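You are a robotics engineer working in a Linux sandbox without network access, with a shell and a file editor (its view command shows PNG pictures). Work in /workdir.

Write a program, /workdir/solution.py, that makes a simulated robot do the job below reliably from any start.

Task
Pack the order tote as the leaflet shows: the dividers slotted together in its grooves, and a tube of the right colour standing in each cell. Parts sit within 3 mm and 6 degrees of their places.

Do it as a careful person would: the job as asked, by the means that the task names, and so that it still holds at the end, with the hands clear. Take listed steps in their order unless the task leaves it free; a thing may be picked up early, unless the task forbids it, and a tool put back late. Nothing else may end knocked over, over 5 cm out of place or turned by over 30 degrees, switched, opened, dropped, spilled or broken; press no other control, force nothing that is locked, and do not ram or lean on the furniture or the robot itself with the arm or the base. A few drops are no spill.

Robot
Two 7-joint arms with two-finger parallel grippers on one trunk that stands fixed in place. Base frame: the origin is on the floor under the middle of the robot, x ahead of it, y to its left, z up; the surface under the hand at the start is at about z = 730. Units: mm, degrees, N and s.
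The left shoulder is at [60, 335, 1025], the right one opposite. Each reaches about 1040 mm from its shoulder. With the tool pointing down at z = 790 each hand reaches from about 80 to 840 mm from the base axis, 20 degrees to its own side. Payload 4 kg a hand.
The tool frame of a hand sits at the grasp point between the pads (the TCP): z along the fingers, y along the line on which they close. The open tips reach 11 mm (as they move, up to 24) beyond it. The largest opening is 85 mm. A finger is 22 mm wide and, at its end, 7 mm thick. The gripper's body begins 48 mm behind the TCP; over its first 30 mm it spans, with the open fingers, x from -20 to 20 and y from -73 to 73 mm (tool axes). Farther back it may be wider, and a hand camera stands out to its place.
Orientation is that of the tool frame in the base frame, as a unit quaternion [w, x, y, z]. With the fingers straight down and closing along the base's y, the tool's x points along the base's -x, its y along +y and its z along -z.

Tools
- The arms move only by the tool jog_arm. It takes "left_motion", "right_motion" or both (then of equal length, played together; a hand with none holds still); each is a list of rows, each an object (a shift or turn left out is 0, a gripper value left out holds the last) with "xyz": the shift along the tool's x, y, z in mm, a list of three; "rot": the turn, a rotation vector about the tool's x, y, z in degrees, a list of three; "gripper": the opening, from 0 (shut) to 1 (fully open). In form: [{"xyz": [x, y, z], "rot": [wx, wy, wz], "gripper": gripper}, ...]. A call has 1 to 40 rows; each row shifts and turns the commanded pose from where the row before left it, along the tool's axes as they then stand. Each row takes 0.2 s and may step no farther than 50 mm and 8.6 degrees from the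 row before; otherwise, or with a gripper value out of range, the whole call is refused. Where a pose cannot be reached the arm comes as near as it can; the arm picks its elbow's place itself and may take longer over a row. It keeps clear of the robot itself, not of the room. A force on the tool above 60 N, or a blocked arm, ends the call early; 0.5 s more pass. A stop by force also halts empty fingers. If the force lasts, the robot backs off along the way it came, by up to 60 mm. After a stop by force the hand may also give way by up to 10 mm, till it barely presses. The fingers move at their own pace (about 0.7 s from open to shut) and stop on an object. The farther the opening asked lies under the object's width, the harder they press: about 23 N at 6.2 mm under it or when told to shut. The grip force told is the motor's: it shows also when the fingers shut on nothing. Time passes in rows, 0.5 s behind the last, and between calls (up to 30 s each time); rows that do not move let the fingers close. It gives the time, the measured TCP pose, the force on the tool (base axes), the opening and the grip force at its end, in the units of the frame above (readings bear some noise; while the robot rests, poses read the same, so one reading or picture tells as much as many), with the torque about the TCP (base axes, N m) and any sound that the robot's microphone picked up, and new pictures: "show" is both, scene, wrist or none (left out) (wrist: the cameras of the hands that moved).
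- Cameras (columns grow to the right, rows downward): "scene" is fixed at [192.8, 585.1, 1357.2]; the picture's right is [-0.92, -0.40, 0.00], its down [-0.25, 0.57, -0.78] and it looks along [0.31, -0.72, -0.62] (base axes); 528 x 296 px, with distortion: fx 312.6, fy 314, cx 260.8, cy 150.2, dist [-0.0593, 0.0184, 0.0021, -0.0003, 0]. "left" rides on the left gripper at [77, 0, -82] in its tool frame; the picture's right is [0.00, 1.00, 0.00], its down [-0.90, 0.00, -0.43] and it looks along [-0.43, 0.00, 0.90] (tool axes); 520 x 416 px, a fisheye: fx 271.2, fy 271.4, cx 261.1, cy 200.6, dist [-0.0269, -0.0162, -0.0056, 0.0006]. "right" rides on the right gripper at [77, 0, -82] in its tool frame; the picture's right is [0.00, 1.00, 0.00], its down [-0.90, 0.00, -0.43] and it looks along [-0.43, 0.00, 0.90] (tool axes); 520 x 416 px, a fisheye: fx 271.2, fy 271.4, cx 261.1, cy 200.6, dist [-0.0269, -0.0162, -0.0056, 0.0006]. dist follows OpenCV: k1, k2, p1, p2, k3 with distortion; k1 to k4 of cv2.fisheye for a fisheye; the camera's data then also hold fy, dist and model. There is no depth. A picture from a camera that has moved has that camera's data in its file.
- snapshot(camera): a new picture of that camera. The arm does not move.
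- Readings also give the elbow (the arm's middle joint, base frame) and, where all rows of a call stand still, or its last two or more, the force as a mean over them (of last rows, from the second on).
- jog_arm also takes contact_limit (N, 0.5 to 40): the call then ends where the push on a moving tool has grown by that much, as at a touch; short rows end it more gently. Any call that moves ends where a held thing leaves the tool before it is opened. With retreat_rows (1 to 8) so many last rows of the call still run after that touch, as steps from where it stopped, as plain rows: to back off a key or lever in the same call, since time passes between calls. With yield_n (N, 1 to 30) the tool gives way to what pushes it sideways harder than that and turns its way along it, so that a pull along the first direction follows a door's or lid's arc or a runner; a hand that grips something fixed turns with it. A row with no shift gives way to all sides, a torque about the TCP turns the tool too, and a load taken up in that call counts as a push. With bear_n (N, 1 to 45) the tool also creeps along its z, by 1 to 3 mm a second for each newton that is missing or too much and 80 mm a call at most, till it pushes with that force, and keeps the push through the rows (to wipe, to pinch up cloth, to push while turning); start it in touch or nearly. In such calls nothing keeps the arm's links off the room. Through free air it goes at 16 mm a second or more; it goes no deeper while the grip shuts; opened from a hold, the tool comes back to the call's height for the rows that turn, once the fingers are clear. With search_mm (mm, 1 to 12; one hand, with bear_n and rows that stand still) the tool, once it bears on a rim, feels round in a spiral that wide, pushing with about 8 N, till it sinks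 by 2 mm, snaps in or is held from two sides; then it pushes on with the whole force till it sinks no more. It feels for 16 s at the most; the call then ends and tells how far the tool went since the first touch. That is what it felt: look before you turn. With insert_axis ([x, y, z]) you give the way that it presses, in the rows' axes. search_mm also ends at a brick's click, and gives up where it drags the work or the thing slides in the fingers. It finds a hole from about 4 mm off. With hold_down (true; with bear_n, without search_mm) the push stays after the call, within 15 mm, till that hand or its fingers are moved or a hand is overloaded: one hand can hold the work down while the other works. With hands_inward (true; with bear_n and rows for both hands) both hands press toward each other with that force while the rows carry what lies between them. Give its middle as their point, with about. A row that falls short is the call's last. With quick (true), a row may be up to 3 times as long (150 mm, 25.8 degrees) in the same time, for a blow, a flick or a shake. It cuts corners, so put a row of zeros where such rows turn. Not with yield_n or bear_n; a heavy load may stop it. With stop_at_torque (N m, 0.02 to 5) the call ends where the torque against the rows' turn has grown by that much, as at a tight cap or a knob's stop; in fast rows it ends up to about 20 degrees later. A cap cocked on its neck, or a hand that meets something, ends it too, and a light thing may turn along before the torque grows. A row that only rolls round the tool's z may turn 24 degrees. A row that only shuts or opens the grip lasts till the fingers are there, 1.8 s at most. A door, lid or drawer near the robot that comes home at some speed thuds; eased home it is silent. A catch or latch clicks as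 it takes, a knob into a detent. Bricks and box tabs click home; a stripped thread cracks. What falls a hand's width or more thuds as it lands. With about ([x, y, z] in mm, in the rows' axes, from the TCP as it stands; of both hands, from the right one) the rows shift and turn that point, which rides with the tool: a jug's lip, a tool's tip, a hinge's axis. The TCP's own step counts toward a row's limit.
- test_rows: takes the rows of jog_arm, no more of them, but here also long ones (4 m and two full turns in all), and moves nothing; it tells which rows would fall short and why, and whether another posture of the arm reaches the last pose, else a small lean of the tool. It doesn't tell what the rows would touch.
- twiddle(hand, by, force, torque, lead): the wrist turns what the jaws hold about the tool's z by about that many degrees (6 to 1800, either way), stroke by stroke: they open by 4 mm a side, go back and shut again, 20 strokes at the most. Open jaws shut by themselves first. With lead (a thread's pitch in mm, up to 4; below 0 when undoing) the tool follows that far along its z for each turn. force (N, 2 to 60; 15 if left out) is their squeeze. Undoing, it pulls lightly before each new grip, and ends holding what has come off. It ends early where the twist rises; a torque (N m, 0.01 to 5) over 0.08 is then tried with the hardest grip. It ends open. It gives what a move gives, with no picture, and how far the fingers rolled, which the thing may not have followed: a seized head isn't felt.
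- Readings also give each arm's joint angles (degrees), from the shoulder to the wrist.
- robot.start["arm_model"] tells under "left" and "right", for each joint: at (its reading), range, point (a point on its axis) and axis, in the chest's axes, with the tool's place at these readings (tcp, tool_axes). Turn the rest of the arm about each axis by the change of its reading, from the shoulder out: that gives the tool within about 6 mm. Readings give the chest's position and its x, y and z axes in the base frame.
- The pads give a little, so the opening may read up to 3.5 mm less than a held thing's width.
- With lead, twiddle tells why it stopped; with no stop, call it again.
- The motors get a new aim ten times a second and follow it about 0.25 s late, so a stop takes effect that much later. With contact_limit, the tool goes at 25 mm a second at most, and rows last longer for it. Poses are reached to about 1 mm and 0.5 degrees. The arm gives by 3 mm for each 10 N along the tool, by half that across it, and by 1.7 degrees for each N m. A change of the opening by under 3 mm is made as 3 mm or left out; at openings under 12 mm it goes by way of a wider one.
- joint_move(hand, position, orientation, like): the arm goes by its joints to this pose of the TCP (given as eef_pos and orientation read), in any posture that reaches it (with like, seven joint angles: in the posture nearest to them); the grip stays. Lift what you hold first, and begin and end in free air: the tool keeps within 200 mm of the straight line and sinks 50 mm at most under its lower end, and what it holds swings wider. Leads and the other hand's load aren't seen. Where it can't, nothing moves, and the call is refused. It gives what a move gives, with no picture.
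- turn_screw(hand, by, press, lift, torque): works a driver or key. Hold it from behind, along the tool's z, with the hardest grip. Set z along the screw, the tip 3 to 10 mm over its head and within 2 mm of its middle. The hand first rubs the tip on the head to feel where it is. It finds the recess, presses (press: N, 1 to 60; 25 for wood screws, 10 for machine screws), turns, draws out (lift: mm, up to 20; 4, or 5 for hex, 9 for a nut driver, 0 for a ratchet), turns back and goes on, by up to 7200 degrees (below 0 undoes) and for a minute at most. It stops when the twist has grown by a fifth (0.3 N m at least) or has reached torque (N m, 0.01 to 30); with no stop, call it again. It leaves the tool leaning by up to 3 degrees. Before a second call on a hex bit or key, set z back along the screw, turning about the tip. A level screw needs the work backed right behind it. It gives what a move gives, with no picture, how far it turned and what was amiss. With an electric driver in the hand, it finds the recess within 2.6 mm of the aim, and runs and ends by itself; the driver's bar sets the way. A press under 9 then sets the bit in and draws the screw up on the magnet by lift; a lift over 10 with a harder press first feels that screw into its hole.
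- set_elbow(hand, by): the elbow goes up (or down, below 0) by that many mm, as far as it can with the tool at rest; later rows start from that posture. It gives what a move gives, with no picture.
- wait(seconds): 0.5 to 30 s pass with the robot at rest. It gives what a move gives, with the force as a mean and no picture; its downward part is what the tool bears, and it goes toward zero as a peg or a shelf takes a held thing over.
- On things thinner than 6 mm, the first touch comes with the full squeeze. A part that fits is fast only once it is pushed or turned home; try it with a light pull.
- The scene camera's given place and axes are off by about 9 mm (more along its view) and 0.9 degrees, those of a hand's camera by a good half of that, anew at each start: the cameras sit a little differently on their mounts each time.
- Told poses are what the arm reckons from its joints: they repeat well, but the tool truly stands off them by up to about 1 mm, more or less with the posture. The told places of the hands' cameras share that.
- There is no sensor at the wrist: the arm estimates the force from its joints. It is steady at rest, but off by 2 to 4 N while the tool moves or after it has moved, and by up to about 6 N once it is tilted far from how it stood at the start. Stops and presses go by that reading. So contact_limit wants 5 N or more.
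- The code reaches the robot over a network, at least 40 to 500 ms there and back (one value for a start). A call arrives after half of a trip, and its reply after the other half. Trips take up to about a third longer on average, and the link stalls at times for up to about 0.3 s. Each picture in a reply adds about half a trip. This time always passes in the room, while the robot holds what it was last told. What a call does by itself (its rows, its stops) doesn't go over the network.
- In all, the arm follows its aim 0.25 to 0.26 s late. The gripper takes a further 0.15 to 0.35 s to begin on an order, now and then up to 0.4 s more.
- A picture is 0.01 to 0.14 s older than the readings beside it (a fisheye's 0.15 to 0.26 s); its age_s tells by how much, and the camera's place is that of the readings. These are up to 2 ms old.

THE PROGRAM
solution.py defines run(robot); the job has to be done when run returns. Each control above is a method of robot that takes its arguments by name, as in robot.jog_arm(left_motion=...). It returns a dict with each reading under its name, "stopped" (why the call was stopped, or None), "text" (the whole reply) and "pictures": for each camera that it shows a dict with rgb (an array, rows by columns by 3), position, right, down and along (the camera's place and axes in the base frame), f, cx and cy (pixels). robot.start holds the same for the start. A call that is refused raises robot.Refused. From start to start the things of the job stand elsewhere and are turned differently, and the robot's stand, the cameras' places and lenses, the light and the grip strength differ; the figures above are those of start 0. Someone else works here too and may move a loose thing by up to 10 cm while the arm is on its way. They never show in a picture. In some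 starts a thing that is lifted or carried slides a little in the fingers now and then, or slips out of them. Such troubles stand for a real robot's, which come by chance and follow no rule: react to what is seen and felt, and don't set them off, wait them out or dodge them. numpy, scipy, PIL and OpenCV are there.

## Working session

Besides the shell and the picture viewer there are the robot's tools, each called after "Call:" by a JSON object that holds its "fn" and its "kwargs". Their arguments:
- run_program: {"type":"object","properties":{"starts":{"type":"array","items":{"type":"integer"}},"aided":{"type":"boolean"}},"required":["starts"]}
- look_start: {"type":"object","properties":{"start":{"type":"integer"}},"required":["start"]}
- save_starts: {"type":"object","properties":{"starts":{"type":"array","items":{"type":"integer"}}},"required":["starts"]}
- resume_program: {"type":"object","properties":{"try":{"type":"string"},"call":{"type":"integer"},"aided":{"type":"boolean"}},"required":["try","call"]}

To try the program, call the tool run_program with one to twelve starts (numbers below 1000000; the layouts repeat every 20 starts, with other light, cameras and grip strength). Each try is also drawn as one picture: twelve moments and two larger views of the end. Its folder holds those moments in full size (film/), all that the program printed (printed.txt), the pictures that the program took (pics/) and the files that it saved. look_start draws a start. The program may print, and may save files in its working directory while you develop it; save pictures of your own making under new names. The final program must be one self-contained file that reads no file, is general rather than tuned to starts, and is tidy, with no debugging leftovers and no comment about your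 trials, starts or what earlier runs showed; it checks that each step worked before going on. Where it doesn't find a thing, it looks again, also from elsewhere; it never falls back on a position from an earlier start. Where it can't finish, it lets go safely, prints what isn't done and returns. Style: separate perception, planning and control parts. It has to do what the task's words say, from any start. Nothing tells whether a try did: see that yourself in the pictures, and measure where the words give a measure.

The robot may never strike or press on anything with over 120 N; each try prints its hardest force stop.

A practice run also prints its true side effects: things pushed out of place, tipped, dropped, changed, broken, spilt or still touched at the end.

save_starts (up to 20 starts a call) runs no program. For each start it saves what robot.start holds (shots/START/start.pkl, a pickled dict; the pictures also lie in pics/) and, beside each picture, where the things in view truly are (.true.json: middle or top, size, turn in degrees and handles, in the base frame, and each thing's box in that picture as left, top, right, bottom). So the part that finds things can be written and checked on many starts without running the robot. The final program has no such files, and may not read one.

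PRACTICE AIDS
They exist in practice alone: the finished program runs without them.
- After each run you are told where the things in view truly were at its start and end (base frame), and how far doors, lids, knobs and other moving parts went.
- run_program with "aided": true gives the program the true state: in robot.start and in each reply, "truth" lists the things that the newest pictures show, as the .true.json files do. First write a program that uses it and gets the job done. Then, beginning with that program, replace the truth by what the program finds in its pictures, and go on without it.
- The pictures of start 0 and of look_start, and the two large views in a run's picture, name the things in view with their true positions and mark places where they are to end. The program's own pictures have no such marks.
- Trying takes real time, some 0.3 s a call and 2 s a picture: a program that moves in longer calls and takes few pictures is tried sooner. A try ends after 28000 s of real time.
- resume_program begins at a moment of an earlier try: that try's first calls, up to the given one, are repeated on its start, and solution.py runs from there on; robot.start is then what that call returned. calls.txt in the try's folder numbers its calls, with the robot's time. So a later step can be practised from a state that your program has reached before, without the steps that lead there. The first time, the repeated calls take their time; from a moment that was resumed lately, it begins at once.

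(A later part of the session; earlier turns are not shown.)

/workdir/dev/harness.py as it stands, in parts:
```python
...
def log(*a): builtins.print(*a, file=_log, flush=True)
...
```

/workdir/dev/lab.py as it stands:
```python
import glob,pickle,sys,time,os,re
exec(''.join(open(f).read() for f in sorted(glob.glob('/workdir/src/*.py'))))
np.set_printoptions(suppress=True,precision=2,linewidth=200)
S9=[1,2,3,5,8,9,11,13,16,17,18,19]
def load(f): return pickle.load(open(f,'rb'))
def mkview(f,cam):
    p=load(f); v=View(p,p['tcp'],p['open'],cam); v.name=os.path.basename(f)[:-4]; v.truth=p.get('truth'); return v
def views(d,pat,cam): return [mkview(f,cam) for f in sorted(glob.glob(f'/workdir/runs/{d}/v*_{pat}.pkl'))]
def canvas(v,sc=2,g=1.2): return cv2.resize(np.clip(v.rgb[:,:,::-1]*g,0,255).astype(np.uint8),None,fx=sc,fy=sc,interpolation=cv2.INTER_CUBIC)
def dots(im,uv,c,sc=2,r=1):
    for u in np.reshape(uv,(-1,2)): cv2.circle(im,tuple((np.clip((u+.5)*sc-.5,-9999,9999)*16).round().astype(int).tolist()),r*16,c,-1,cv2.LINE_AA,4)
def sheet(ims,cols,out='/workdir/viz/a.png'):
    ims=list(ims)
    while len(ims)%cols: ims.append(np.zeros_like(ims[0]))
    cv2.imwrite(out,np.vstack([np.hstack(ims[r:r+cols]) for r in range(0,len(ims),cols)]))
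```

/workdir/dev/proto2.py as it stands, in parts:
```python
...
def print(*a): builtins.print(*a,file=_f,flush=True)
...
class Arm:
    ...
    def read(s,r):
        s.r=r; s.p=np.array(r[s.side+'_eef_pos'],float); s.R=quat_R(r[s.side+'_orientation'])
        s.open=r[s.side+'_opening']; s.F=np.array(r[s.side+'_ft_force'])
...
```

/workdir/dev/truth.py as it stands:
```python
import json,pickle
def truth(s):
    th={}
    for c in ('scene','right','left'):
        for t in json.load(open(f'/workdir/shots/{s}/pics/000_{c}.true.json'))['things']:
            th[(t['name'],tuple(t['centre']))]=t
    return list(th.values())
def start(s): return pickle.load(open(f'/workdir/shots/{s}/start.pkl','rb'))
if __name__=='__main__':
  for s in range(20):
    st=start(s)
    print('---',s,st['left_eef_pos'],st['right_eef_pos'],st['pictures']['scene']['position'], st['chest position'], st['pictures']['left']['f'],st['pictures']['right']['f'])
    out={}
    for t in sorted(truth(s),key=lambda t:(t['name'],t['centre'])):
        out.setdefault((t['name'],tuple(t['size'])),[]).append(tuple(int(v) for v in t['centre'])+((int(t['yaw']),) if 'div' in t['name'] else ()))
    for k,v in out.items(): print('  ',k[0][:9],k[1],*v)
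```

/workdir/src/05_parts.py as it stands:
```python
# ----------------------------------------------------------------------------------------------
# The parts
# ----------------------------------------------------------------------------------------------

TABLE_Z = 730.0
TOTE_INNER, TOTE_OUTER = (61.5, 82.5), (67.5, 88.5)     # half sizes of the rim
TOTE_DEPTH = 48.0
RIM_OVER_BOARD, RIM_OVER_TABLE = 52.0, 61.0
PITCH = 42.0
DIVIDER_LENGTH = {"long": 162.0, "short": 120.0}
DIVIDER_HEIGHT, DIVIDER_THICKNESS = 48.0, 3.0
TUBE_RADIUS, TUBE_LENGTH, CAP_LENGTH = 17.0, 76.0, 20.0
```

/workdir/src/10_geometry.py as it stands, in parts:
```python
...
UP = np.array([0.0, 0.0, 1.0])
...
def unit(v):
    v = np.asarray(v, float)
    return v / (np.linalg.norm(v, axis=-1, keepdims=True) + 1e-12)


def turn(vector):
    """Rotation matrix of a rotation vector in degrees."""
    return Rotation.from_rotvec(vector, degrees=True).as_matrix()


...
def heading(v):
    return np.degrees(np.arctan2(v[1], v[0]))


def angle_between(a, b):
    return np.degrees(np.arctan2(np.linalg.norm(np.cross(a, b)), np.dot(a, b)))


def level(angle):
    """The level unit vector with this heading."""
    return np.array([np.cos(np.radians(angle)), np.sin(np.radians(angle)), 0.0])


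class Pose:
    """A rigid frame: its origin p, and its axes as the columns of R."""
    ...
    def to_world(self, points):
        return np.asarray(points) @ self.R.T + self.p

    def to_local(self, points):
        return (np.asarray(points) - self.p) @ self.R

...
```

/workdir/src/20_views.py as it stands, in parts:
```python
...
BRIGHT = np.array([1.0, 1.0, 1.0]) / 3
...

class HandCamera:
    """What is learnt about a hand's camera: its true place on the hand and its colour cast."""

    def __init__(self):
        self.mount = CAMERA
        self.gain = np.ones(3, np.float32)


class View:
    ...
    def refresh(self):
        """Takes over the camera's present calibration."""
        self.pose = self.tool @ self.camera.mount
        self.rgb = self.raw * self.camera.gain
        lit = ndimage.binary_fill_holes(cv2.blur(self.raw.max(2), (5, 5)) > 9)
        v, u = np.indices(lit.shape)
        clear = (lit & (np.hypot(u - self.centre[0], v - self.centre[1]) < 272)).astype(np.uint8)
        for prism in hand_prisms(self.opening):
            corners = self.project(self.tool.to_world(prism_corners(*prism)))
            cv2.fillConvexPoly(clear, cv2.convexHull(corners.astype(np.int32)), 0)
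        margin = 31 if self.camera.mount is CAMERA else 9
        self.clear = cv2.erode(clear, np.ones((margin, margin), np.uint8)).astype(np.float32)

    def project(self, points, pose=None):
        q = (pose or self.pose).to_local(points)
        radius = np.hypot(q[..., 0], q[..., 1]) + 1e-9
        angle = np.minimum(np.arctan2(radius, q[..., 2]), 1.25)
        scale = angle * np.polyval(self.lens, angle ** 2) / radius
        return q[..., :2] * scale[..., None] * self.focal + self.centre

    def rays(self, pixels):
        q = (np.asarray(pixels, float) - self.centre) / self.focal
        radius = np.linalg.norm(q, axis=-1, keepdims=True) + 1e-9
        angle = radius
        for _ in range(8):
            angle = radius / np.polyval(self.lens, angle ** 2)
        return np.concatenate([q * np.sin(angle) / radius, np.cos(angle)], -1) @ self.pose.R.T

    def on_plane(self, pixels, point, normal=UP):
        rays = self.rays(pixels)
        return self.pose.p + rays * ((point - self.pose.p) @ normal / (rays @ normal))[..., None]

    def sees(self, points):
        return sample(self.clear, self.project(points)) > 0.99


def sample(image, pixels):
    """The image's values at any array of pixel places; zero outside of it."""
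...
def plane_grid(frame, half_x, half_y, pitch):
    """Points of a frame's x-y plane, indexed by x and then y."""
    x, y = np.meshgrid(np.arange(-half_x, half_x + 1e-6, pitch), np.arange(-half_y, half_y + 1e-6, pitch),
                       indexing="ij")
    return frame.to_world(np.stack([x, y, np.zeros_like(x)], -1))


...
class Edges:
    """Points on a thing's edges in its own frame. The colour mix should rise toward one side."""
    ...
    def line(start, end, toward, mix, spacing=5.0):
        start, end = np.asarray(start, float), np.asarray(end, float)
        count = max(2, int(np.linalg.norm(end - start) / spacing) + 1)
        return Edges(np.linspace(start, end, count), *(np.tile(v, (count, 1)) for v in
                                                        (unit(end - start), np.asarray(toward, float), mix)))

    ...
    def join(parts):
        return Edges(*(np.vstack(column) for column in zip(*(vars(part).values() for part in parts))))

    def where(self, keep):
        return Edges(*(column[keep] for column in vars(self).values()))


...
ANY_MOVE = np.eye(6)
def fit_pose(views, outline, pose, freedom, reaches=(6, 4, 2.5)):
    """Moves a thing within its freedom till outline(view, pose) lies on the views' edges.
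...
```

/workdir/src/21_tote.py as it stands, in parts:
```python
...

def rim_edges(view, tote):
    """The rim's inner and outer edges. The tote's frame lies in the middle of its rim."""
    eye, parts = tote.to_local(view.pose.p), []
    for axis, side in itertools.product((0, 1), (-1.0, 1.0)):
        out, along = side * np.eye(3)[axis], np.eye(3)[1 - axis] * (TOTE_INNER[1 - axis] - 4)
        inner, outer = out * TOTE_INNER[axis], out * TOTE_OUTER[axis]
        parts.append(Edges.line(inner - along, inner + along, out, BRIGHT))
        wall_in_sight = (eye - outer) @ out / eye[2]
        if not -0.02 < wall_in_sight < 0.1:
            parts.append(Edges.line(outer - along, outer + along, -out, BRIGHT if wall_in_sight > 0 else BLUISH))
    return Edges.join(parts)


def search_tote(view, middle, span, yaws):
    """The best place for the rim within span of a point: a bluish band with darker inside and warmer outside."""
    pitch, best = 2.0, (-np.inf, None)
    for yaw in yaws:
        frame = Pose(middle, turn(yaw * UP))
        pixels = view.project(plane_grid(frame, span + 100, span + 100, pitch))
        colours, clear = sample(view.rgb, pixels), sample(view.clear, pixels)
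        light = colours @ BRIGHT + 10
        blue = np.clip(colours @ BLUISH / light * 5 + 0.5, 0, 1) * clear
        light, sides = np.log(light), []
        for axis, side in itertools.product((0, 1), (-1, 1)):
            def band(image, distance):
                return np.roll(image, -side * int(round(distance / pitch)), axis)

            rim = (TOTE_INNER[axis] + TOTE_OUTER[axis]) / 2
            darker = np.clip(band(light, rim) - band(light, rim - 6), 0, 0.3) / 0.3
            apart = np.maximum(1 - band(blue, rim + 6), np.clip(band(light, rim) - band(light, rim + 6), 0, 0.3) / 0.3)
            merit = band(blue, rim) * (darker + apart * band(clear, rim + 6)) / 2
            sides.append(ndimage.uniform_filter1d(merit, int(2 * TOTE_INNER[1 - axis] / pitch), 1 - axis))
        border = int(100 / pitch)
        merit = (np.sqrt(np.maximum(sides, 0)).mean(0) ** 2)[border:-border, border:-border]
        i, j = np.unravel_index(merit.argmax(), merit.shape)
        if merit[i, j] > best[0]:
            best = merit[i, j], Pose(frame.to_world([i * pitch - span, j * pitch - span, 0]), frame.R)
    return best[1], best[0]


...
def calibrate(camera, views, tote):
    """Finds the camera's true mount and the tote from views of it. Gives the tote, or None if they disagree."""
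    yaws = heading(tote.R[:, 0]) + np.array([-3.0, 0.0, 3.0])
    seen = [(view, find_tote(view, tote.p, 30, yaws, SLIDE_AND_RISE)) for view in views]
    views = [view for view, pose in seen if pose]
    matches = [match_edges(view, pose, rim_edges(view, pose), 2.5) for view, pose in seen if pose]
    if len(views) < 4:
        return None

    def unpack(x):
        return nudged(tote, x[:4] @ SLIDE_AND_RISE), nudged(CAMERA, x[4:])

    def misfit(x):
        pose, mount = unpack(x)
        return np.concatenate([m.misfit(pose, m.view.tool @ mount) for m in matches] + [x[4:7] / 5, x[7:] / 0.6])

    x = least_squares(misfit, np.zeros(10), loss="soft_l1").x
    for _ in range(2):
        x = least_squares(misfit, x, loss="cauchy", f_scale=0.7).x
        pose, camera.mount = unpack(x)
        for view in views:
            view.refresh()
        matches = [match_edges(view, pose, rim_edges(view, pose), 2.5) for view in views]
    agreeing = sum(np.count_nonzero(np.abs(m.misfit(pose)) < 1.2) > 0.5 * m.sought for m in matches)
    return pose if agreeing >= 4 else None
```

View /workdir/viz/a.png

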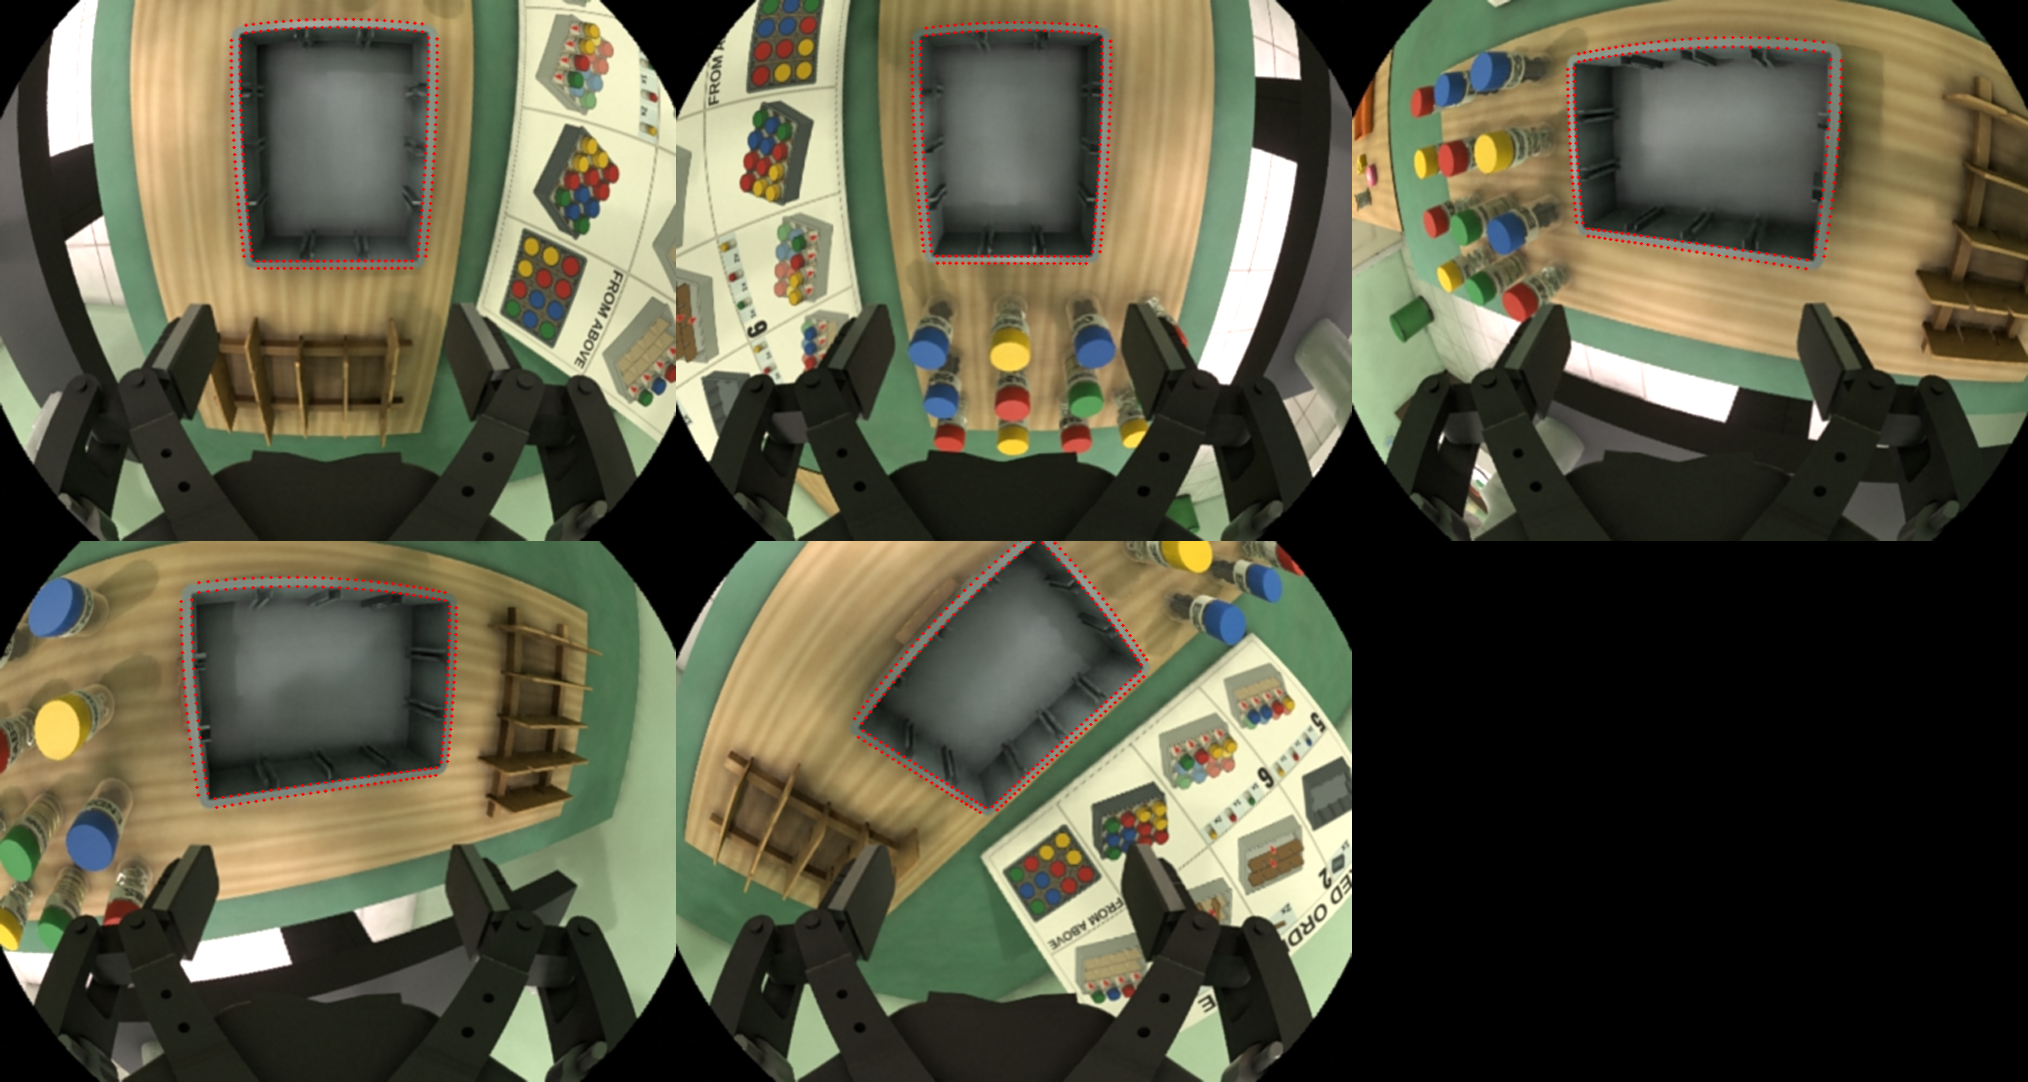

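```bash
cd /workdir && python3 - <<'E'
import re
p='src/21_tote.py'; s=open(p).read()
old=s[s.index("        blue = np.clip(colours @ BLUISH"):s.index("        border = int(100")]
new='''        blue, light, sides = colours @ BLUISH / light, np.log(light), []
        for axis, side in itertools.product((0, 1), (-1, 1)):
            def band(image, beyond):
                distance = (TOTE_INNER[axis] + TOTE_OUTER[axis]) / 2 + beyond
                return np.roll(image, -side * int(round(distance / pitch)), axis)

            def excess(image, beyond, full):
                return np.clip((band(image, 0) - band(image, beyond)) / full, 0, 1) * band(clear, beyond)

            merit = excess(light, -6, 0.3) + np.maximum(excess(blue, 6, 0.25), excess(light, 6, 0.3))
            merit *= np.clip(band(blue, 0) * 8 + 2, 0, 1) * band(clear, 0) / 2
            sides.append(ndimage.uniform_filter1d(merit, int(2 * TOTE_INNER[1 - axis] / pitch), 1 - axis))
'''
s=s.replace(old,new); open(p,'w').write(s)
p='src/05_parts.py'; s=open(p).read()
s=s.replace("TOTE_DEPTH = 48.0","TOTE_DEPTH = 50.0").replace("52.0, 61.0","54.0, 63.0").replace("(61.5, 82.5), (67.5, 88.5)","(61.7, 82.7), (67.6, 88.6)"); open(p,'w').write(s)
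E
cat > /tmp/t.py <<'E'
exec(open('/workdir/dev/lab.py').read())
cal={}
for s in S9:
    d=f'009_start{s}'; cr,cl=HandCamera(),HandCamera(); t0=time.time()
    T=np.mean([t['centre'] for t in views(d,'r_rack',cr)[0].truth if 'divider' in t['name']],0)[:2]+[35,250]
    v=views(d,'r_first',cr)[0]
    tote,m=search_tote(v,np.array([450,0,793.]),250,np.arange(-90,90,4)); print(s,'first %.2f'%m,(tote.p-[*T,793]).round(),end=' ')
    for side,c in (('r',cr),('l',cl)):
        vs=views(d,side+'_cal',c)+views(d,side+'_over',c)[:1]+views(d,side+'_leaf',c)+views(d,side+'_first',c); t=calibrate(c,vs,Pose([*T,793]))
        print('|',side,t.p-[*T,793],'%.2f'%heading(t.R[:,0]),end=' ')
        cal[s,side]=(c.mount.p,c.mount.R,t.p,t.R)
        v=vs[0]; med=lambda P:np.median(sample(v.rgb,v.project(t.to_world(P))),0).astype(int)
        e=rim_edges(v,t); inner=e.points[(e.mix[:,0]>0)&(np.abs(e.points[:,0])<62)&(np.abs(e.points[:,1])<83)]
        print('rim',med(inner*[1.04,1.04,1]),'board',med(plane_grid(Pose([-130,0,-54]),25,80,4).reshape(-1,3)),end=' ')
    print()
pickle.dump(cal,open('/workdir/dev/cal9.pkl','wb'))
E
python3 /tmp/t.py
```

```text
1 first 0.95 [-5.  6.  0.] | r [ 0.06  0.16 -0.47] -0.07 rim [ 88 106 108] board [138 123  88] | l [0.17 0.56 0.02] 0.07 rim [125 142 141] board [189 167 121] 
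2 first 0.95 [ 1. -2.  0.] | r [0.53 0.41 0.01] 0.03 rim [108 123 122] board [161 142 107] | l [-0.47  1.22 -0.19] 0.14 rim [133 139 136] board [188 159 119] 
3 first 0.87 [1. 1. 0.] | r [ 0.1   0.09 -0.32] -0.10 rim [155 168 168] board [230 195 145] | l [-0.06 -0.13  0.06] 0.18 rim [141 152 153] board [215 183 141] 
5 first 0.88 [5. 7. 0.] | r [1.03 1.15 0.37] 0.06 rim [ 91 101  98] board [139 119  83] | l [-0.49  0.19 -0.45] 0.14 rim [102 111 107] board [159 134  94] 
8 first 0.89 [-3.  0.  0.] | r [ 0.02  0.52 -0.46] -0.04 rim [119 131 123] board [180 154 110] | l [-0.    0.59 -0.11] 0.16 rim [115 126 122] board [172 150 110] 
9 first 0.84 [3. 3. 0.] | r [ 0.46  0.12 -0.  ] -0.07 rim [124 144 142] board [184 167 124] | l [ 0.16 -0.35 -0.15] -0.21 rim [138 155 150] board [213 186 136] 
11 first 0.67 [-7.  2.  0.] | r [ 0.89 -0.7   0.01] -0.00 rim [111 121 111] board [170 144 101] | l [ 0.09 -0.    0.13] 0.12 rim [120 127 114] board [182 151 105] 
13 first 0.85 [-1. -3.  0.] | r [-0.07  0.14 -0.18] -0.09 rim [131 158 159] board [210 198 154] | l [-0.08  0.21  0.3 ] 0.23 rim [137 152 157] board [195 172 136] 
16 first 0.87 [4. 7. 0.] | r [ 0.16  0.08 -0.31] 0.05 rim [135 143 133] board [216 182 131] | l [-0.04 -0.65 -1.14] 0.09 rim [115 131 127] board [172 150 108] 
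17 first 0.92 [-5. -0.  0.] | r [-0.76 -0.06  0.68] -0.21 rim [108 124 129] board [156 140 105] | l [ 0.57  0.43 -0.14] 0.23 rim [111 124 126] board [167 146 109] 
18 first 0.62 [-6. -2.  0.] | r [-1.58  0.11 -0.05] 0.09 rim [172 183 172] board [254 228 172] | l [ 0.33  0.49 -0.01] 0.34 rim [115 126 122] board [158 140 103] 
19 first 0.86 [ 7. -1.  0.] | r [ 0.27 -0.07  0.04] 0.02 rim [119 141 139] board [173 157 112] | l [ 1.15 -0.26 -0.54] 0.06 rim [116 141 141] board [175 161 118] 
```

```bash
cd /workdir && python3 - <<'E'
p='src/21_tote.py'; s=open(p).read()
s=s.replace('''    return pose if agreeing >= 4 else None
''','''    if agreeing < 4:
        return None
    band = np.vstack([Edges.line([x, -75, 0], [x, 75, 0], UP, UP).points for x in (-64.6, 64.6)])
    colours = np.vstack([sample(view.raw, view.project(pose.to_world(band))) + 1 for view in views])
    camera.gain = (RIM_COLOUR / np.median(colours / colours[:, 1:2], 0)).astype(np.float32)
    return pose
''').replace('''def rim_edges''','''RIM_COLOUR = np.array([0.89, 1.0, 1.0])


def rim_edges''',1).replace("----\n\n\nRIM_COLOUR","----\n\nRIM_COLOUR")
open(p,'w').write(s)
E
cat >> dev/lab.py <<'E'
def cams(d):
    f=f'/workdir/runs/{d}/cal.pk'
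    if not os.path.exists(f):
        out={}; T=None
        for side in 'rl':
            c=HandCamera(); vs=views(d,side+'_cal*',c)+views(d,side+'_over',c)[:1]+views(d,side+'_leaf',c)+views(d,side+'_first',c)
            if not vs: continue
            T=T or search_tote(vs[0],np.r_[vs[0].pose.p[:2],793.],200,[-4,0,4])[0]
            t=calibrate(c,vs,T); out[side]=(c.mount.p,c.mount.R,c.gain,t.p,t.R)
        pickle.dump(out,open(f,'wb'))
    r={}
    for side,(p,R,g,tp,tR) in load(f).items():
        c=HandCamera(); c.mount=Pose(p,R); c.gain=g; c.tote=Pose(tp,tR); r[side]=c
    return r
E
cat > /tmp/t.py <<'E'
exec(open('/workdir/dev/lab.py').read())
im=np.full((900,1800,3),255,np.uint8)
def put(rgb,c):
    rgb=rgb+2; s=rgb.sum(1); a=(rgb[:,0]-rgb[:,1])/s; b=((rgb[:,0]+rgb[:,1])/2-rgb[:,2])/s
    for x,y in zip(a,b): cv2.circle(im,(int(400+x*800),int(450-y*800)),1,c,-1)
for s in S9:
    d=f'009_start{s}'; C=cams(d); c=C['l']
    for v in views(d,'l_over',c)+views(d,'l_cal',c):
        for t in v.truth:
            if 'tube' in t['name'] and t['tilt']==0:
                P=np.array(t['centre'])+[0,0,38]; e=unit((v.pose.p-P)*[1,1,0])
                for Q,k in ((P+np.random.uniform(-9,9,(6,3))*[1,1,0],1),(P+e*17-np.linspace(6,14,3)[:,None]*UP,.55)):
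                    if k<1 and not 20<angle_between(v.pose.p-P,UP)<48: continue
                    if v.sees(Q).all() and angle_between(v.pose.p-P,UP)<50: put(sample(v.rgb,v.project(Q)),tuple(k*np.array({'r':(0,0,255),'g':(0,220,0),'b':(255,0,0),'y':(0,220,220)}[t['name'][0]])))
        for Q,col in ((plane_grid(Pose([-60,400,-63]),80,30,15),(255,0,255)),(plane_grid(Pose([-120,0,-54]),30,80,15),(0,100,200)),(plane_grid(Pose([0,0,-50]),30,50,15),(100,100,100))):
            Q=c.tote.to_world(Q.reshape(-1,3)); Q=Q[v.sees(Q)]
            if len(Q) and np.linalg.norm(Q.mean(0)-v.pose.p)<400: put(sample(v.rgb,v.project(Q)),col)
    for v in views(d,'r_rack',C['r']):
        for t in v.truth:
            if 'div' in t['name']:
                P=np.array(t['centre']); 
                if abs(v.pose.p[0]-P[0])>50:
                    Q=P+np.array([[0,y,10] for y in (-30,-10,10,30)]); put(sample(v.rgb,v.project(Q)),(255,255,0))
for k in np.arange(-.4,.71,.1): cv2.putText(im,'%.1f'%k,(int(400+k*800),890),0,.5,(0,0,0)); cv2.putText(im,'%.1f'%k,(0,int(450-k*800)),0,.5,(0,0,0)); cv2.line(im,(int(400+k*800),0),(int(400+k*800),900),(200,200,200)); cv2.line(im,(0,int(450-k*800)),(1000,int(450-k*800)),(200,200,200))
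cv2.imwrite('viz/a.png',im[:,:1000])
E
python3 /tmp/t.py
```

```text
Traceback (most recent call last):
  File "/tmp/t.py", line 14, in <module>
    if v.sees(Q).all() and angle_between(v.pose.p-P,UP)<50: put(sample(v.rgb,v.project(Q)),tuple(k*np.array({'r':(0,0,255),'g':(0,220,0),'b':(255,0,0),'y':(0,220,220)}[t['name'][0]])))
                                                            ~~~^^^^^^^^^^^^^^^^^^^^^^^^^^^^^^^^^^^^^^^^^^^^^^^^^^^^^^^^^^^^^^^^^^^^^^^^^^^^^^^^^^^^^^^^^^^^^^^^^^^^^^^^^^^^^^^^^^^^^^^^^
  File "/tmp/t.py", line 5, in put
    for x,y in zip(a,b): cv2.circle(im,(int(400+x*800),int(450-y*800)),1,c,-1)
                         ~~~~~~~~~~^^^^^^^^^^^^^^^^^^^^^^^^^^^^^^^^^^^^^^^^^^^
cv2.error: OpenCV(4.12.0) :-1: error: (-5:Bad argument) in function 'circle'
> Overload resolution failed:
>  - Scalar value for argument 'color' is not numeric
>  - Scalar value for argument 'color' is not numeric
```

View /workdir/viz/a.png

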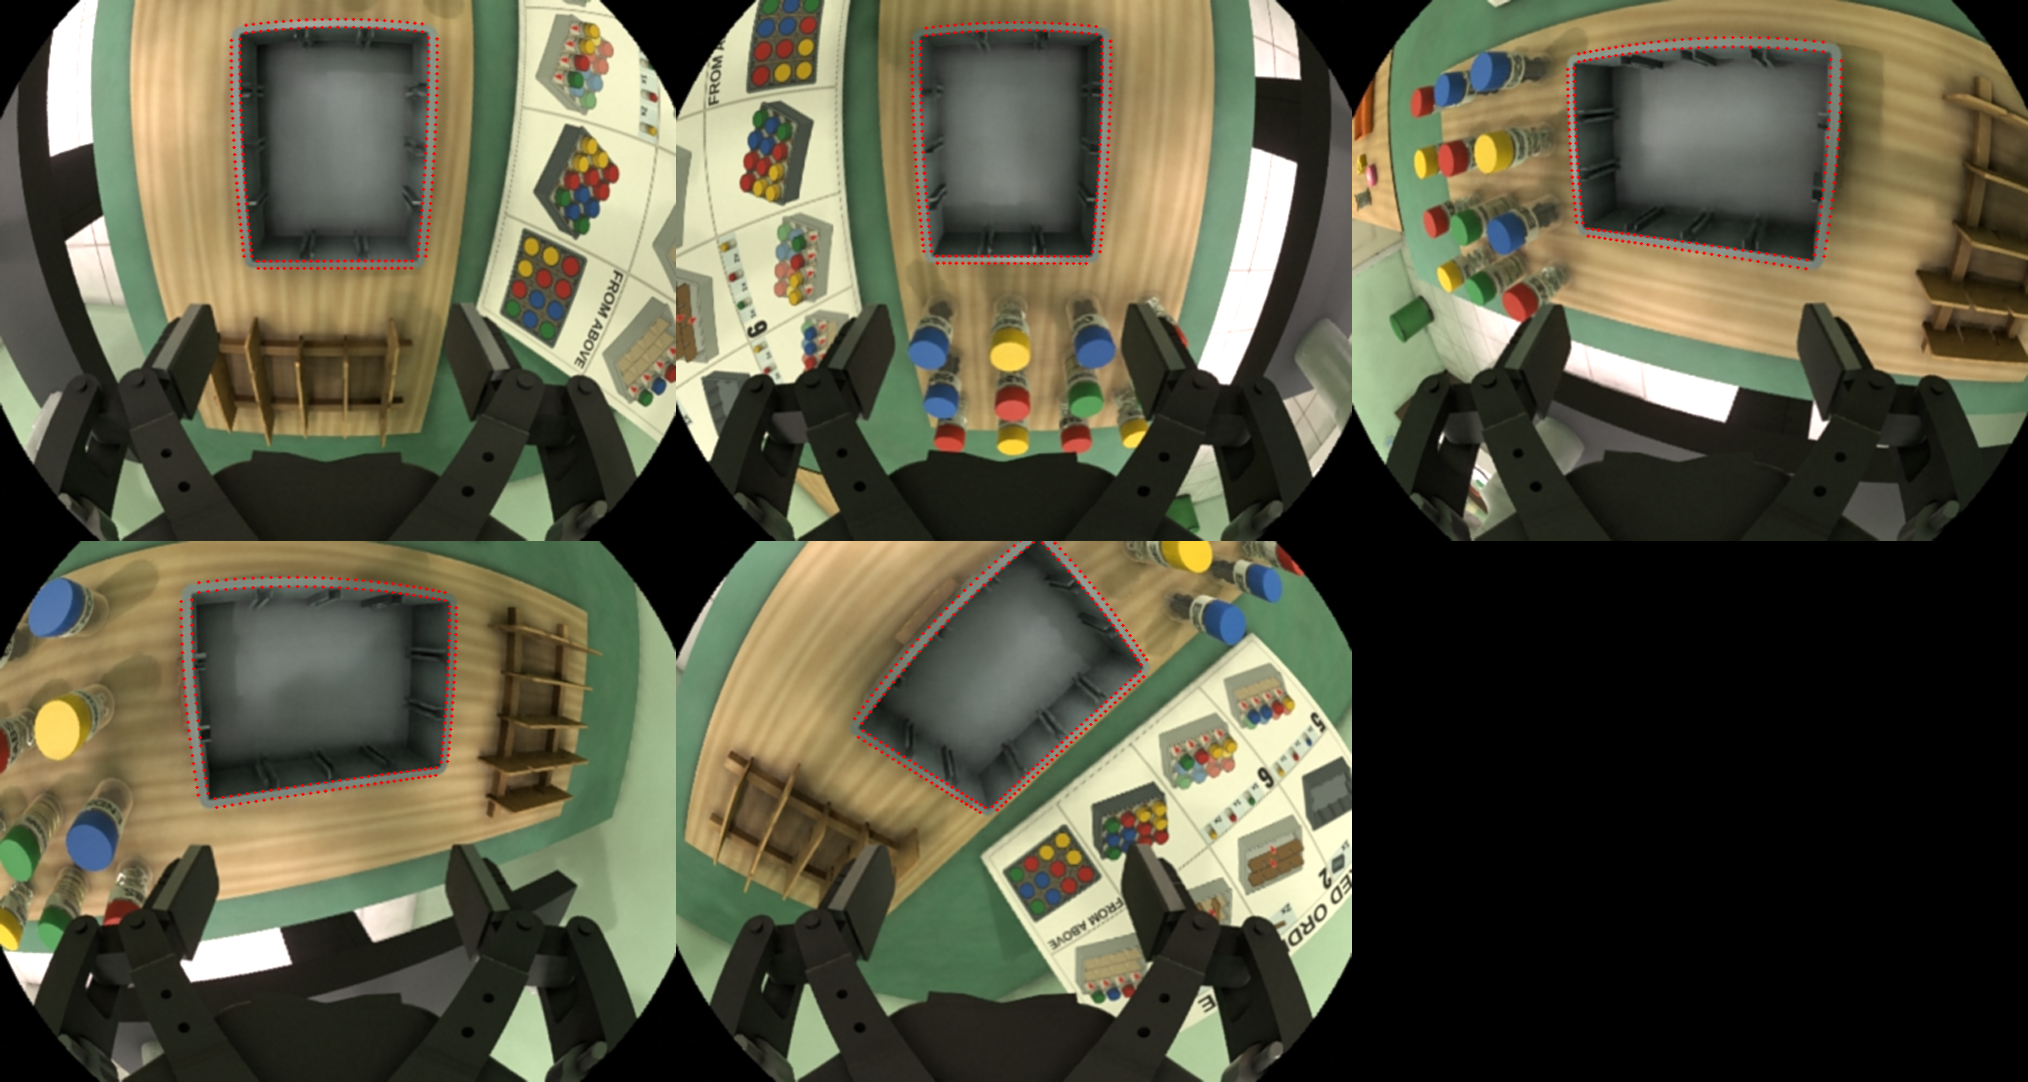

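```bash
cd /workdir && sed -i 's/,1,c,-1)/,1,[int(k) for k in c],-1)/' /tmp/t.py && rm viz/a.png && python3 /tmp/t.py
```

```text
(no output)
```

View /workdir/viz/a.png

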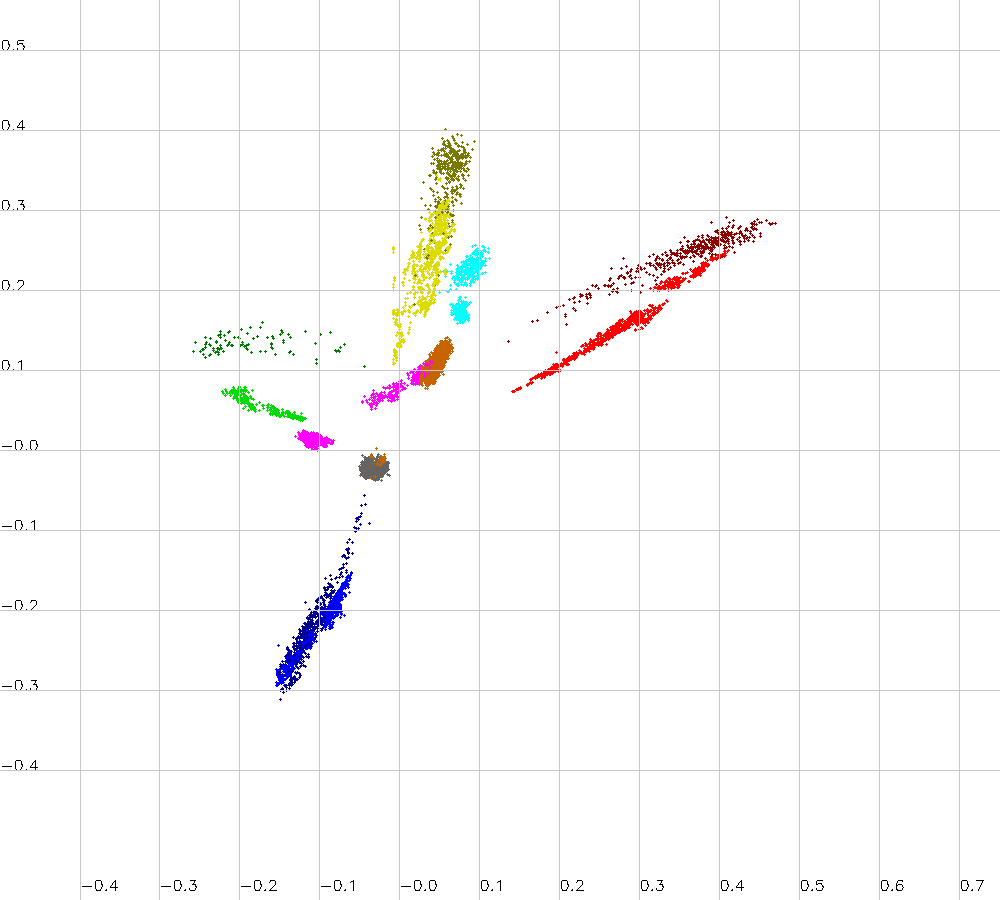

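```bash
cd /workdir && python3 - <<'E'
p='src/20_views.py'; s=open(p).read()
s=s.replace('''class HandCamera:''','''def ramp(value, low, high):
    return np.clip((value - low) / (high - low), 0, 1)


def chroma(rgb):
    """Redness and yellowness, whatever the brightness."""
    red, green, blue = np.moveaxis(rgb + 2, -1, 0)
    total = red + green + blue
    return (red - green) / total, ((red + green) / 2 - blue) / total


def cap_colours(rgb):
    """For each cap colour, how surely each pixel has it."""
    a, b = chroma(cv2.GaussianBlur(rgb, (0, 0), 0.8))
    lit = ramp(rgb.max(-1), 25, 40)
    return {"red": lit * ramp(a - 0.5 * b, 0.025, 0.065),
            "blue": lit * ramp(-b, 0.07, 0.11),
            "green": lit * ramp(-a, 0.075, 0.105) * ramp(b + 0.22 * a, -0.003, 0.009),
            "yellow": lit * ramp(b - 2.8 * a, 0.025, 0.06) * ramp(b, 0.085, 0.115) * ramp(a, -0.05, -0.025)}


class HandCamera:''')
s=s.replace('''        self.rgb = self.raw * self.camera.gain
''','''        self.rgb = self.raw * self.camera.gain
        self.caps = cap_colours(self.rgb)
''')
open(p,'w').write(s)
p='src/21_tote.py'; s=open(p).read()
s=s.replace('''0)).astype(np.float32)
''','''0)).astype(np.float32)
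    for view in views:
        view.refresh()
''')
open(p,'w').write(s)
E
cat > src/22_tubes.py <<'E'
# ----------------------------------------------------------------------------------------------
# Perception: tubes
# ----------------------------------------------------------------------------------------------

CAP_MIX = {"red": [0.7, -0.8, 0.0], "blue": [-0.5, -0.2, 0.7], "green": [-0.6, 1.0, -0.6], "yellow": [0.0, 0.7, -0.8]}
CAP_AXES = np.array([UP] + [turn(tilt * level(around)) @ UP for tilt, count, full in
                            ((22, 6, 360), (45, 10, 360), (68, 12, 360), (90, 12, 180))
                            for around in np.arange(count) * full / count])


@dataclass(eq=False)
class Part:
    """A tube or a divider.

    A tube's kind is its colour; its frame lies in the middle of the cap's top, z away from the body.
    A divider's frame lies in the middle of the edge that belongs on top, x along it, z away from the plate.
    """

    kind: str
    pose: Pose
    merit: float = 1.0

    @property
    def is_tube(self):
        return self.kind in CAP_MIX

    @property
    def height(self):
        return TUBE_LENGTH if self.is_tube else DIVIDER_HEIGHT

    @property
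    def middle(self):
        return self.pose.to_world([0, 0, -self.height / 2])

    @property
    def tilt(self):
        return angle_between(self.pose.R[:, 2], UP)

    def at(self, pose):
        return Part(self.kind, pose, self.merit)


def frame_along(axis):
    return turn(unit(np.cross(UP, axis) + [1e-9, 0, 0]) * angle_between(UP, axis))


def cap_outline(colour):
    """The outline function of a cap: its silhouette, and where it meets the body."""
    mix = np.array(CAP_MIX[colour])

    def outline(view, pose):
        eye = pose.to_local(view.pose.p)
        facing = np.degrees(np.arccos(min(1.0, TUBE_RADIUS / (np.hypot(*eye[:2]) + 1e-9))))
        angles = np.arange(-175.0, 180.0, 10.0)
        out = np.array([level(heading(eye) + angle) for angle in angles])
        near = np.abs(angles) < facing

        def arc(keep, z, toward, mix):
            return Edges(out * TUBE_RADIUS + z * UP, np.cross(UP, out), toward + 0 * out, mix + 0 * out).where(keep)

        parts = [arc(~near, 0, -out, mix) if eye[2] > 0 else arc(near, 0, -UP, mix), arc(near, -CAP_LENGTH, UP, mix)]
        if pose.R[2, 2] > 0.8 and np.hypot(*eye[:2]) > 0.3 * eye[2] + TUBE_RADIUS:
            parts.append(arc(near & (np.abs(angles) < 60), 0, -out, BRIGHT))
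        if np.hypot(*eye[:2]) > 0.6 * abs(eye[2]):
            for side in (level(heading(eye) - facing), level(heading(eye) + facing)):
                parts.append(Edges.line(side * TUBE_RADIUS - 3 * UP, side * TUBE_RADIUS - (CAP_LENGTH - 3) * UP,
                                        -side, mix, 3.0))
        return Edges.join(parts)

    return outline


def cap_merit(views, colour, centres, axes):
    """For many places of a cap: how well its silhouette fits the colour, and in how many views."""
    angles = np.radians(np.arange(0, 360, 22.5))[:, None, None]
    merits = []
    for view in views:
        ray = unit(centres - view.pose.p)
        across = unit(np.cross(ray, view.pose.R[:, 0]))
        out = np.cos(angles) * across + np.sin(angles) * np.cross(ray, across)
        rise = (out * axes).sum(-1, keepdims=True)
        edge = centres + CAP_LENGTH / 2 * np.clip(8 * rise, -1, 1) * axes + TUBE_RADIUS * unit(out - rise * axes)
        inner, outer = view.project(edge - 2.5 * out), view.project(edge + 2.5 * out)
        clear = sample(view.clear, inner) * sample(view.clear, outer)
        step = sample(view.caps[colour], inner) * (1 - 0.7 * sample(view.caps[colour], outer))
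        merits.append(np.where(clear.mean(0) > 0.7, (step * clear).sum(0) / (clear.sum(0) + 1e-6), np.nan))
    count = np.isfinite(merits).sum(0)
    spare = np.where(count > 2, np.nan_to_num(merits, nan=1.0).min(0), 0)
    return (np.nansum(merits, 0) - 0.7 * spare) / np.maximum(count - 0.7 * (count > 2), 1), count


def colour_spots(view, colour, least_radius):
    """Middles and radii, in pixels, of the roundish patches of a cap colour."""
    mask = ((view.caps[colour] > 0.5) & (view.clear > 0)).astype(np.uint8)
    depth = cv2.GaussianBlur(cv2.distanceTransform(mask, cv2.DIST_L2, 5), (0, 0), max(1.0, least_radius / 3))
    size = 2 * int(least_radius) + 1
    v, u = np.nonzero((depth >= cv2.dilate(depth, np.ones((size, size), np.uint8))) & (depth > least_radius))
    return np.column_stack([u, v]).astype(float), depth[v, u]


def label_merit(views, pose):
    """How much the stretch beyond a cap looks like a printed label: colourless, and both light and dark."""
    merits = []
    for view in views:
        facing = heading(pose.to_local(view.pose.p))
        points = pose.to_world([(TUBE_RADIUS - 1) * level(facing + angle) - (CAP_LENGTH + depth) * UP
                                for angle in range(-45, 46, 6) for depth in range(3, 24, 2)])
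        colours = sample(view.rgb, view.project(points[view.sees(points)]))
        if len(colours) > 60:
            light = colours @ BRIGHT
            plain = ramp(np.hypot(*chroma(colours)), 0.1, 0.06).mean()
            merits.append(plain * (0.3 + ramp(np.percentile(light, 85) - np.percentile(light, 15), 10, 70)))
    return np.mean(merits) if merits else 0.0


def refit_tube(views, tube, freedom=ANY_MOVE):
    pose, support = fit_pose(views, cap_outline(tube.kind), tube.pose, freedom, (5, 3, 2.5))
    return Part(tube.kind, pose, support)


def tube_on_ray(views, colour, view, pixel, floors):
    """The tube whose cap shows at a pixel, or None. One that stands is taken to stand on one of the floors."""
    ray = view.rays(pixel)

    def best(heights, axes):
        centres = view.pose.p + ray * ((np.asarray(heights) - view.pose.p[2]) / ray[2])[:, None]
        centres, axes = np.repeat(centres, len(axes), 0), np.tile(axes, (len(heights), 1))
        merit, count = cap_merit(views, colour, centres, axes)
        merit = np.where(count >= min(2, len(views)), merit, 0)
        k = merit.argmax()
        return Part(colour, Pose(centres[k] + axes[k] * CAP_LENGTH / 2, frame_along(axes[k])), merit[k])

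    standing = best(np.array(floors) + TUBE_LENGTH - CAP_LENGTH / 2, UP[None])
    fits = [refit_tube(views, standing, np.eye(6)[:2])] if standing.merit > 0.4 else []
    if len(views) > 1 and not (fits and fits[0].merit > 0.85):
        free = best(np.arange(min(floors) + 10, max(floors) + 125, 4.0), CAP_AXES)
        if free.merit > 0.45:
            free = refit_tube(views, free)
            flipped = free.at(free.pose @ Pose(-CAP_LENGTH * UP, turn([180, 0, 0])))
            ways = [way for way in (free, flipped) if way.pose.to_world(-TUBE_LENGTH * UP)[2] > min(floors) - 8]
            if ways:
                way = max(ways, key=lambda way: label_merit(views, way.pose))
                fits.append(Part(colour, way.pose, way.merit - 0.08))
    tube = max(fits, key=lambda fit: fit.merit, default=None)
    if tube is None or tube.merit < 0.5:
        return None
    centre = tube.pose.to_world([[0, 0, -CAP_LENGTH / 2]])
    return tube if cap_merit(views, colour, centre, tube.pose.R[None, :, 2])[0][0] > 0.5 else None


def find_tubes(views, floors, wanted, colours=CAP_MIX):
    """All tubes that the views show at places that wanted(point) accepts."""
    tubes = []
    for colour in colours:
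        spots = [(radius, view, pixel) for view in views for pixel, radius in zip(*colour_spots(view, colour, 5))]
        for radius, view, pixel in sorted(spots, key=lambda spot: -spot[0]):
            ray = view.rays(pixel)
            if ray[2] > -0.5 or not any(wanted(view.on_plane(pixel, (min(floors) + z) * UP)) for z in (20, 80)):
                continue
            caps = [tube.pose.to_world([0, 0, -CAP_LENGTH / 2]) for tube in tubes if tube.kind == colour]
            if any(np.linalg.norm(np.cross(cap - view.pose.p, ray)) < TUBE_RADIUS + 2 for cap in caps):
                continue
            tube = tube_on_ray(views, colour, view, pixel, floors)
            if tube and wanted(tube.pose.p):
                tubes.append(tube)
    kept = []
    for tube in sorted(tubes, key=lambda tube: -tube.merit):
        if all(np.linalg.norm(tube.pose.p - other.pose.p) > 1.5 * TUBE_RADIUS for other in kept):
            kept.append(tube)
    return kept


E
cat > /tmp/t.py <<'E'
exec(open('/workdir/dev/lab.py').read())
from truth import truth
for s in S9:
    d=f'009_start{s}'; C=cams(d); c=C['l']; vs=views(d,'l_over',c); z=c.tote.p[2]; t0=time.time()
    tb=find_tubes(vs,[z-63,z-54,z-50],lambda p:np.linalg.norm(p[:2]-c.tote.p[:2])<480); dt=time.time()-t0
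    tr=[t for t in truth(s) if 'tube' in t['name']]; errs=[]; odd=[]
    for t in tb:
        e=min(((t.middle-u['centre']) for u in tr if u['name'].startswith(t.kind)),key=np.linalg.norm)
        if np.linalg.norm(e)<5 and t.tilt<1: errs.append([*e,t.merit])
        else: odd.append((t.kind,t.middle.round(),round(t.tilt),t.pose.R[:,2].round(2),round(t.merit,2)))
    errs=np.array(errs); print(s,len(tb),'%.1fs'%dt,'mean',errs.mean(0),'max',np.abs(errs[:,:3]).max(0),'minmerit %.2f'%errs[:,3].min(),*odd)
E
PYTHONPATH=dev python3 /tmp/t.py
```

```text
Traceback (most recent call last):
  File "/tmp/t.py", line 1, in <module>
    exec(open('/workdir/dev/lab.py').read())
    ~~~~^^^^^^^^^^^^^^^^^^^^^^^^^^^^^^^^^^^^
  File "<string>", line 2, in <module>
  File "<string>", line 8, in <module>
ModuleNotFoundError: No module named 'cv2'
```

```bash
cd /workdir && sed -i '1a sys.path.insert(0,"/workdir/dev")' dev/lab.py && python3 /tmp/t.py
```

```text
1 12 0.9s mean [0.01 0.84 0.46 0.75] max [0.81 1.5  4.02] minmerit 0.66 ('red', array([667., 249., 782.]), 56, array([-0.69, -0.46,  0.55]), np.float64(0.75)) ('green', array([299., 206., 778.]), 2, array([-0.  ,  0.04,  1.  ]), np.float64(0.74)) ('red', array([371., 277., 778.]), 1, array([-0.02, -0.01,  1.  ]), np.float64(0.72))
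2 12 1.2s mean [-0.87  0.97  0.2   0.78] max [1.49 1.88 3.8 ] minmerit 0.69 ('green', array([321., 259., 777.]), 0, array([0., 0., 1.]), np.float64(0.79)) ('red', array([655., 265., 806.]), 110, array([-0.36,  0.87, -0.34]), np.float64(0.51))
3 12 0.9s mean [-0.53  0.39  0.06  0.83] max [0.98 1.37 0.06] minmerit 0.73 ('green', array([298., 207., 777.]), 0, array([0., 0., 1.]), np.float64(0.84))
5 12 1.2s mean [-0.64  0.27 -0.45  0.76] max [1.38 0.77 0.45] minmerit 0.67 ('green', array([298., 207., 777.]), 0, array([0., 0., 1.]), np.float64(0.79)) ('yellow', array([439., 138., 777.]), 4, array([0.07, 0.01, 1.  ]), np.float64(0.7))
8 12 0.7s mean [-0.11  0.61 -0.11  0.81] max [0.83 1.4  0.11] minmerit 0.72 ('green', array([399., 207., 777.]), 0, array([0., 0., 1.]), np.float64(0.93))
9 11 1.0s mean [ 0.6   0.28 -0.15  0.8 ] max [1.23 0.94 0.15] minmerit 0.72 ('green', array([299., 208., 777.]), 0, array([0., 0., 1.]), np.float64(0.84))
11 12 0.7s mean [0.3  0.08 0.13 0.9 ] max [0.89 0.76 0.13] minmerit 0.79 ('green', array([399., 306., 777.]), 0, array([0., 0., 1.]), np.float64(0.94)) ('yellow', array([540., 238., 778.]), 4, array([0.07, 0.02, 1.  ]), np.float64(0.79)) ('red', array([611., 372., 777.]), 4, array([-0.01,  0.07,  1.  ]), np.float64(0.77))
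13 12 0.8s mean [-0.53 -0.07  0.79  0.85] max [1.2  0.83 4.29] minmerit 0.75 ('green', array([298., 256., 777.]), 0, array([0., 0., 1.]), np.float64(0.87)) ('blue', array([371., 191., 777.]), 7, array([-0.05, -0.12,  0.99]), np.float64(0.82)) ('blue', array([511., 191., 776.]), 2, array([ 0.04, -0.01,  1.  ]), np.float64(0.8)) ('red', array([604., 303., 784.]), 68, array([ 0.31, -0.87,  0.38]), np.float64(0.64))
16 12 0.7s mean [ 0.22 -0.25 -0.73  0.87] max [0.86 1.01 2.87] minmerit 0.71 ('green', array([299., 106., 776.]), 0, array([0., 0., 1.]), np.float64(0.93)) ('blue', array([512.,  40., 775.]), 1, array([0.02, 0.  , 1.  ]), np.float64(0.84))
17 12 0.8s mean [-0.04  0.07 -0.14  0.75] max [0.62 1.22 0.14] minmerit 0.63 ('red', array([666., 288., 768.]), 3, array([ 0.05, -0.01,  1.  ]), np.float64(0.76)) ('green', array([311., 205., 777.]), 0, array([0., 0., 1.]), np.float64(0.75))
18 12 1.5s mean [0.22 0.58 0.49 0.71] max [1.13 1.38 3.99] minmerit 0.61 ('green', array([349., 106., 777.]), 0, array([0., 0., 1.]), np.float64(0.76)) ('blue', array([421.,  38., 776.]), 2, array([-0.04,  0.01,  1.  ]), np.float64(0.71)) ('red', array([492., 110., 776.]), 3, array([-0.05,  0.02,  1.  ]), np.float64(0.69)) ('yellow', array([491.,  40., 777.]), 3, array([ 0.04, -0.01,  1.  ]), np.float64(0.69))
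19 12 0.9s mean [ 1.18  0.63 -0.54  0.83] max [1.74 1.09 0.54] minmerit 0.70 ('green', array([300., 207., 776.]), 0, array([0., 0., 1.]), np.float64(0.87))
```

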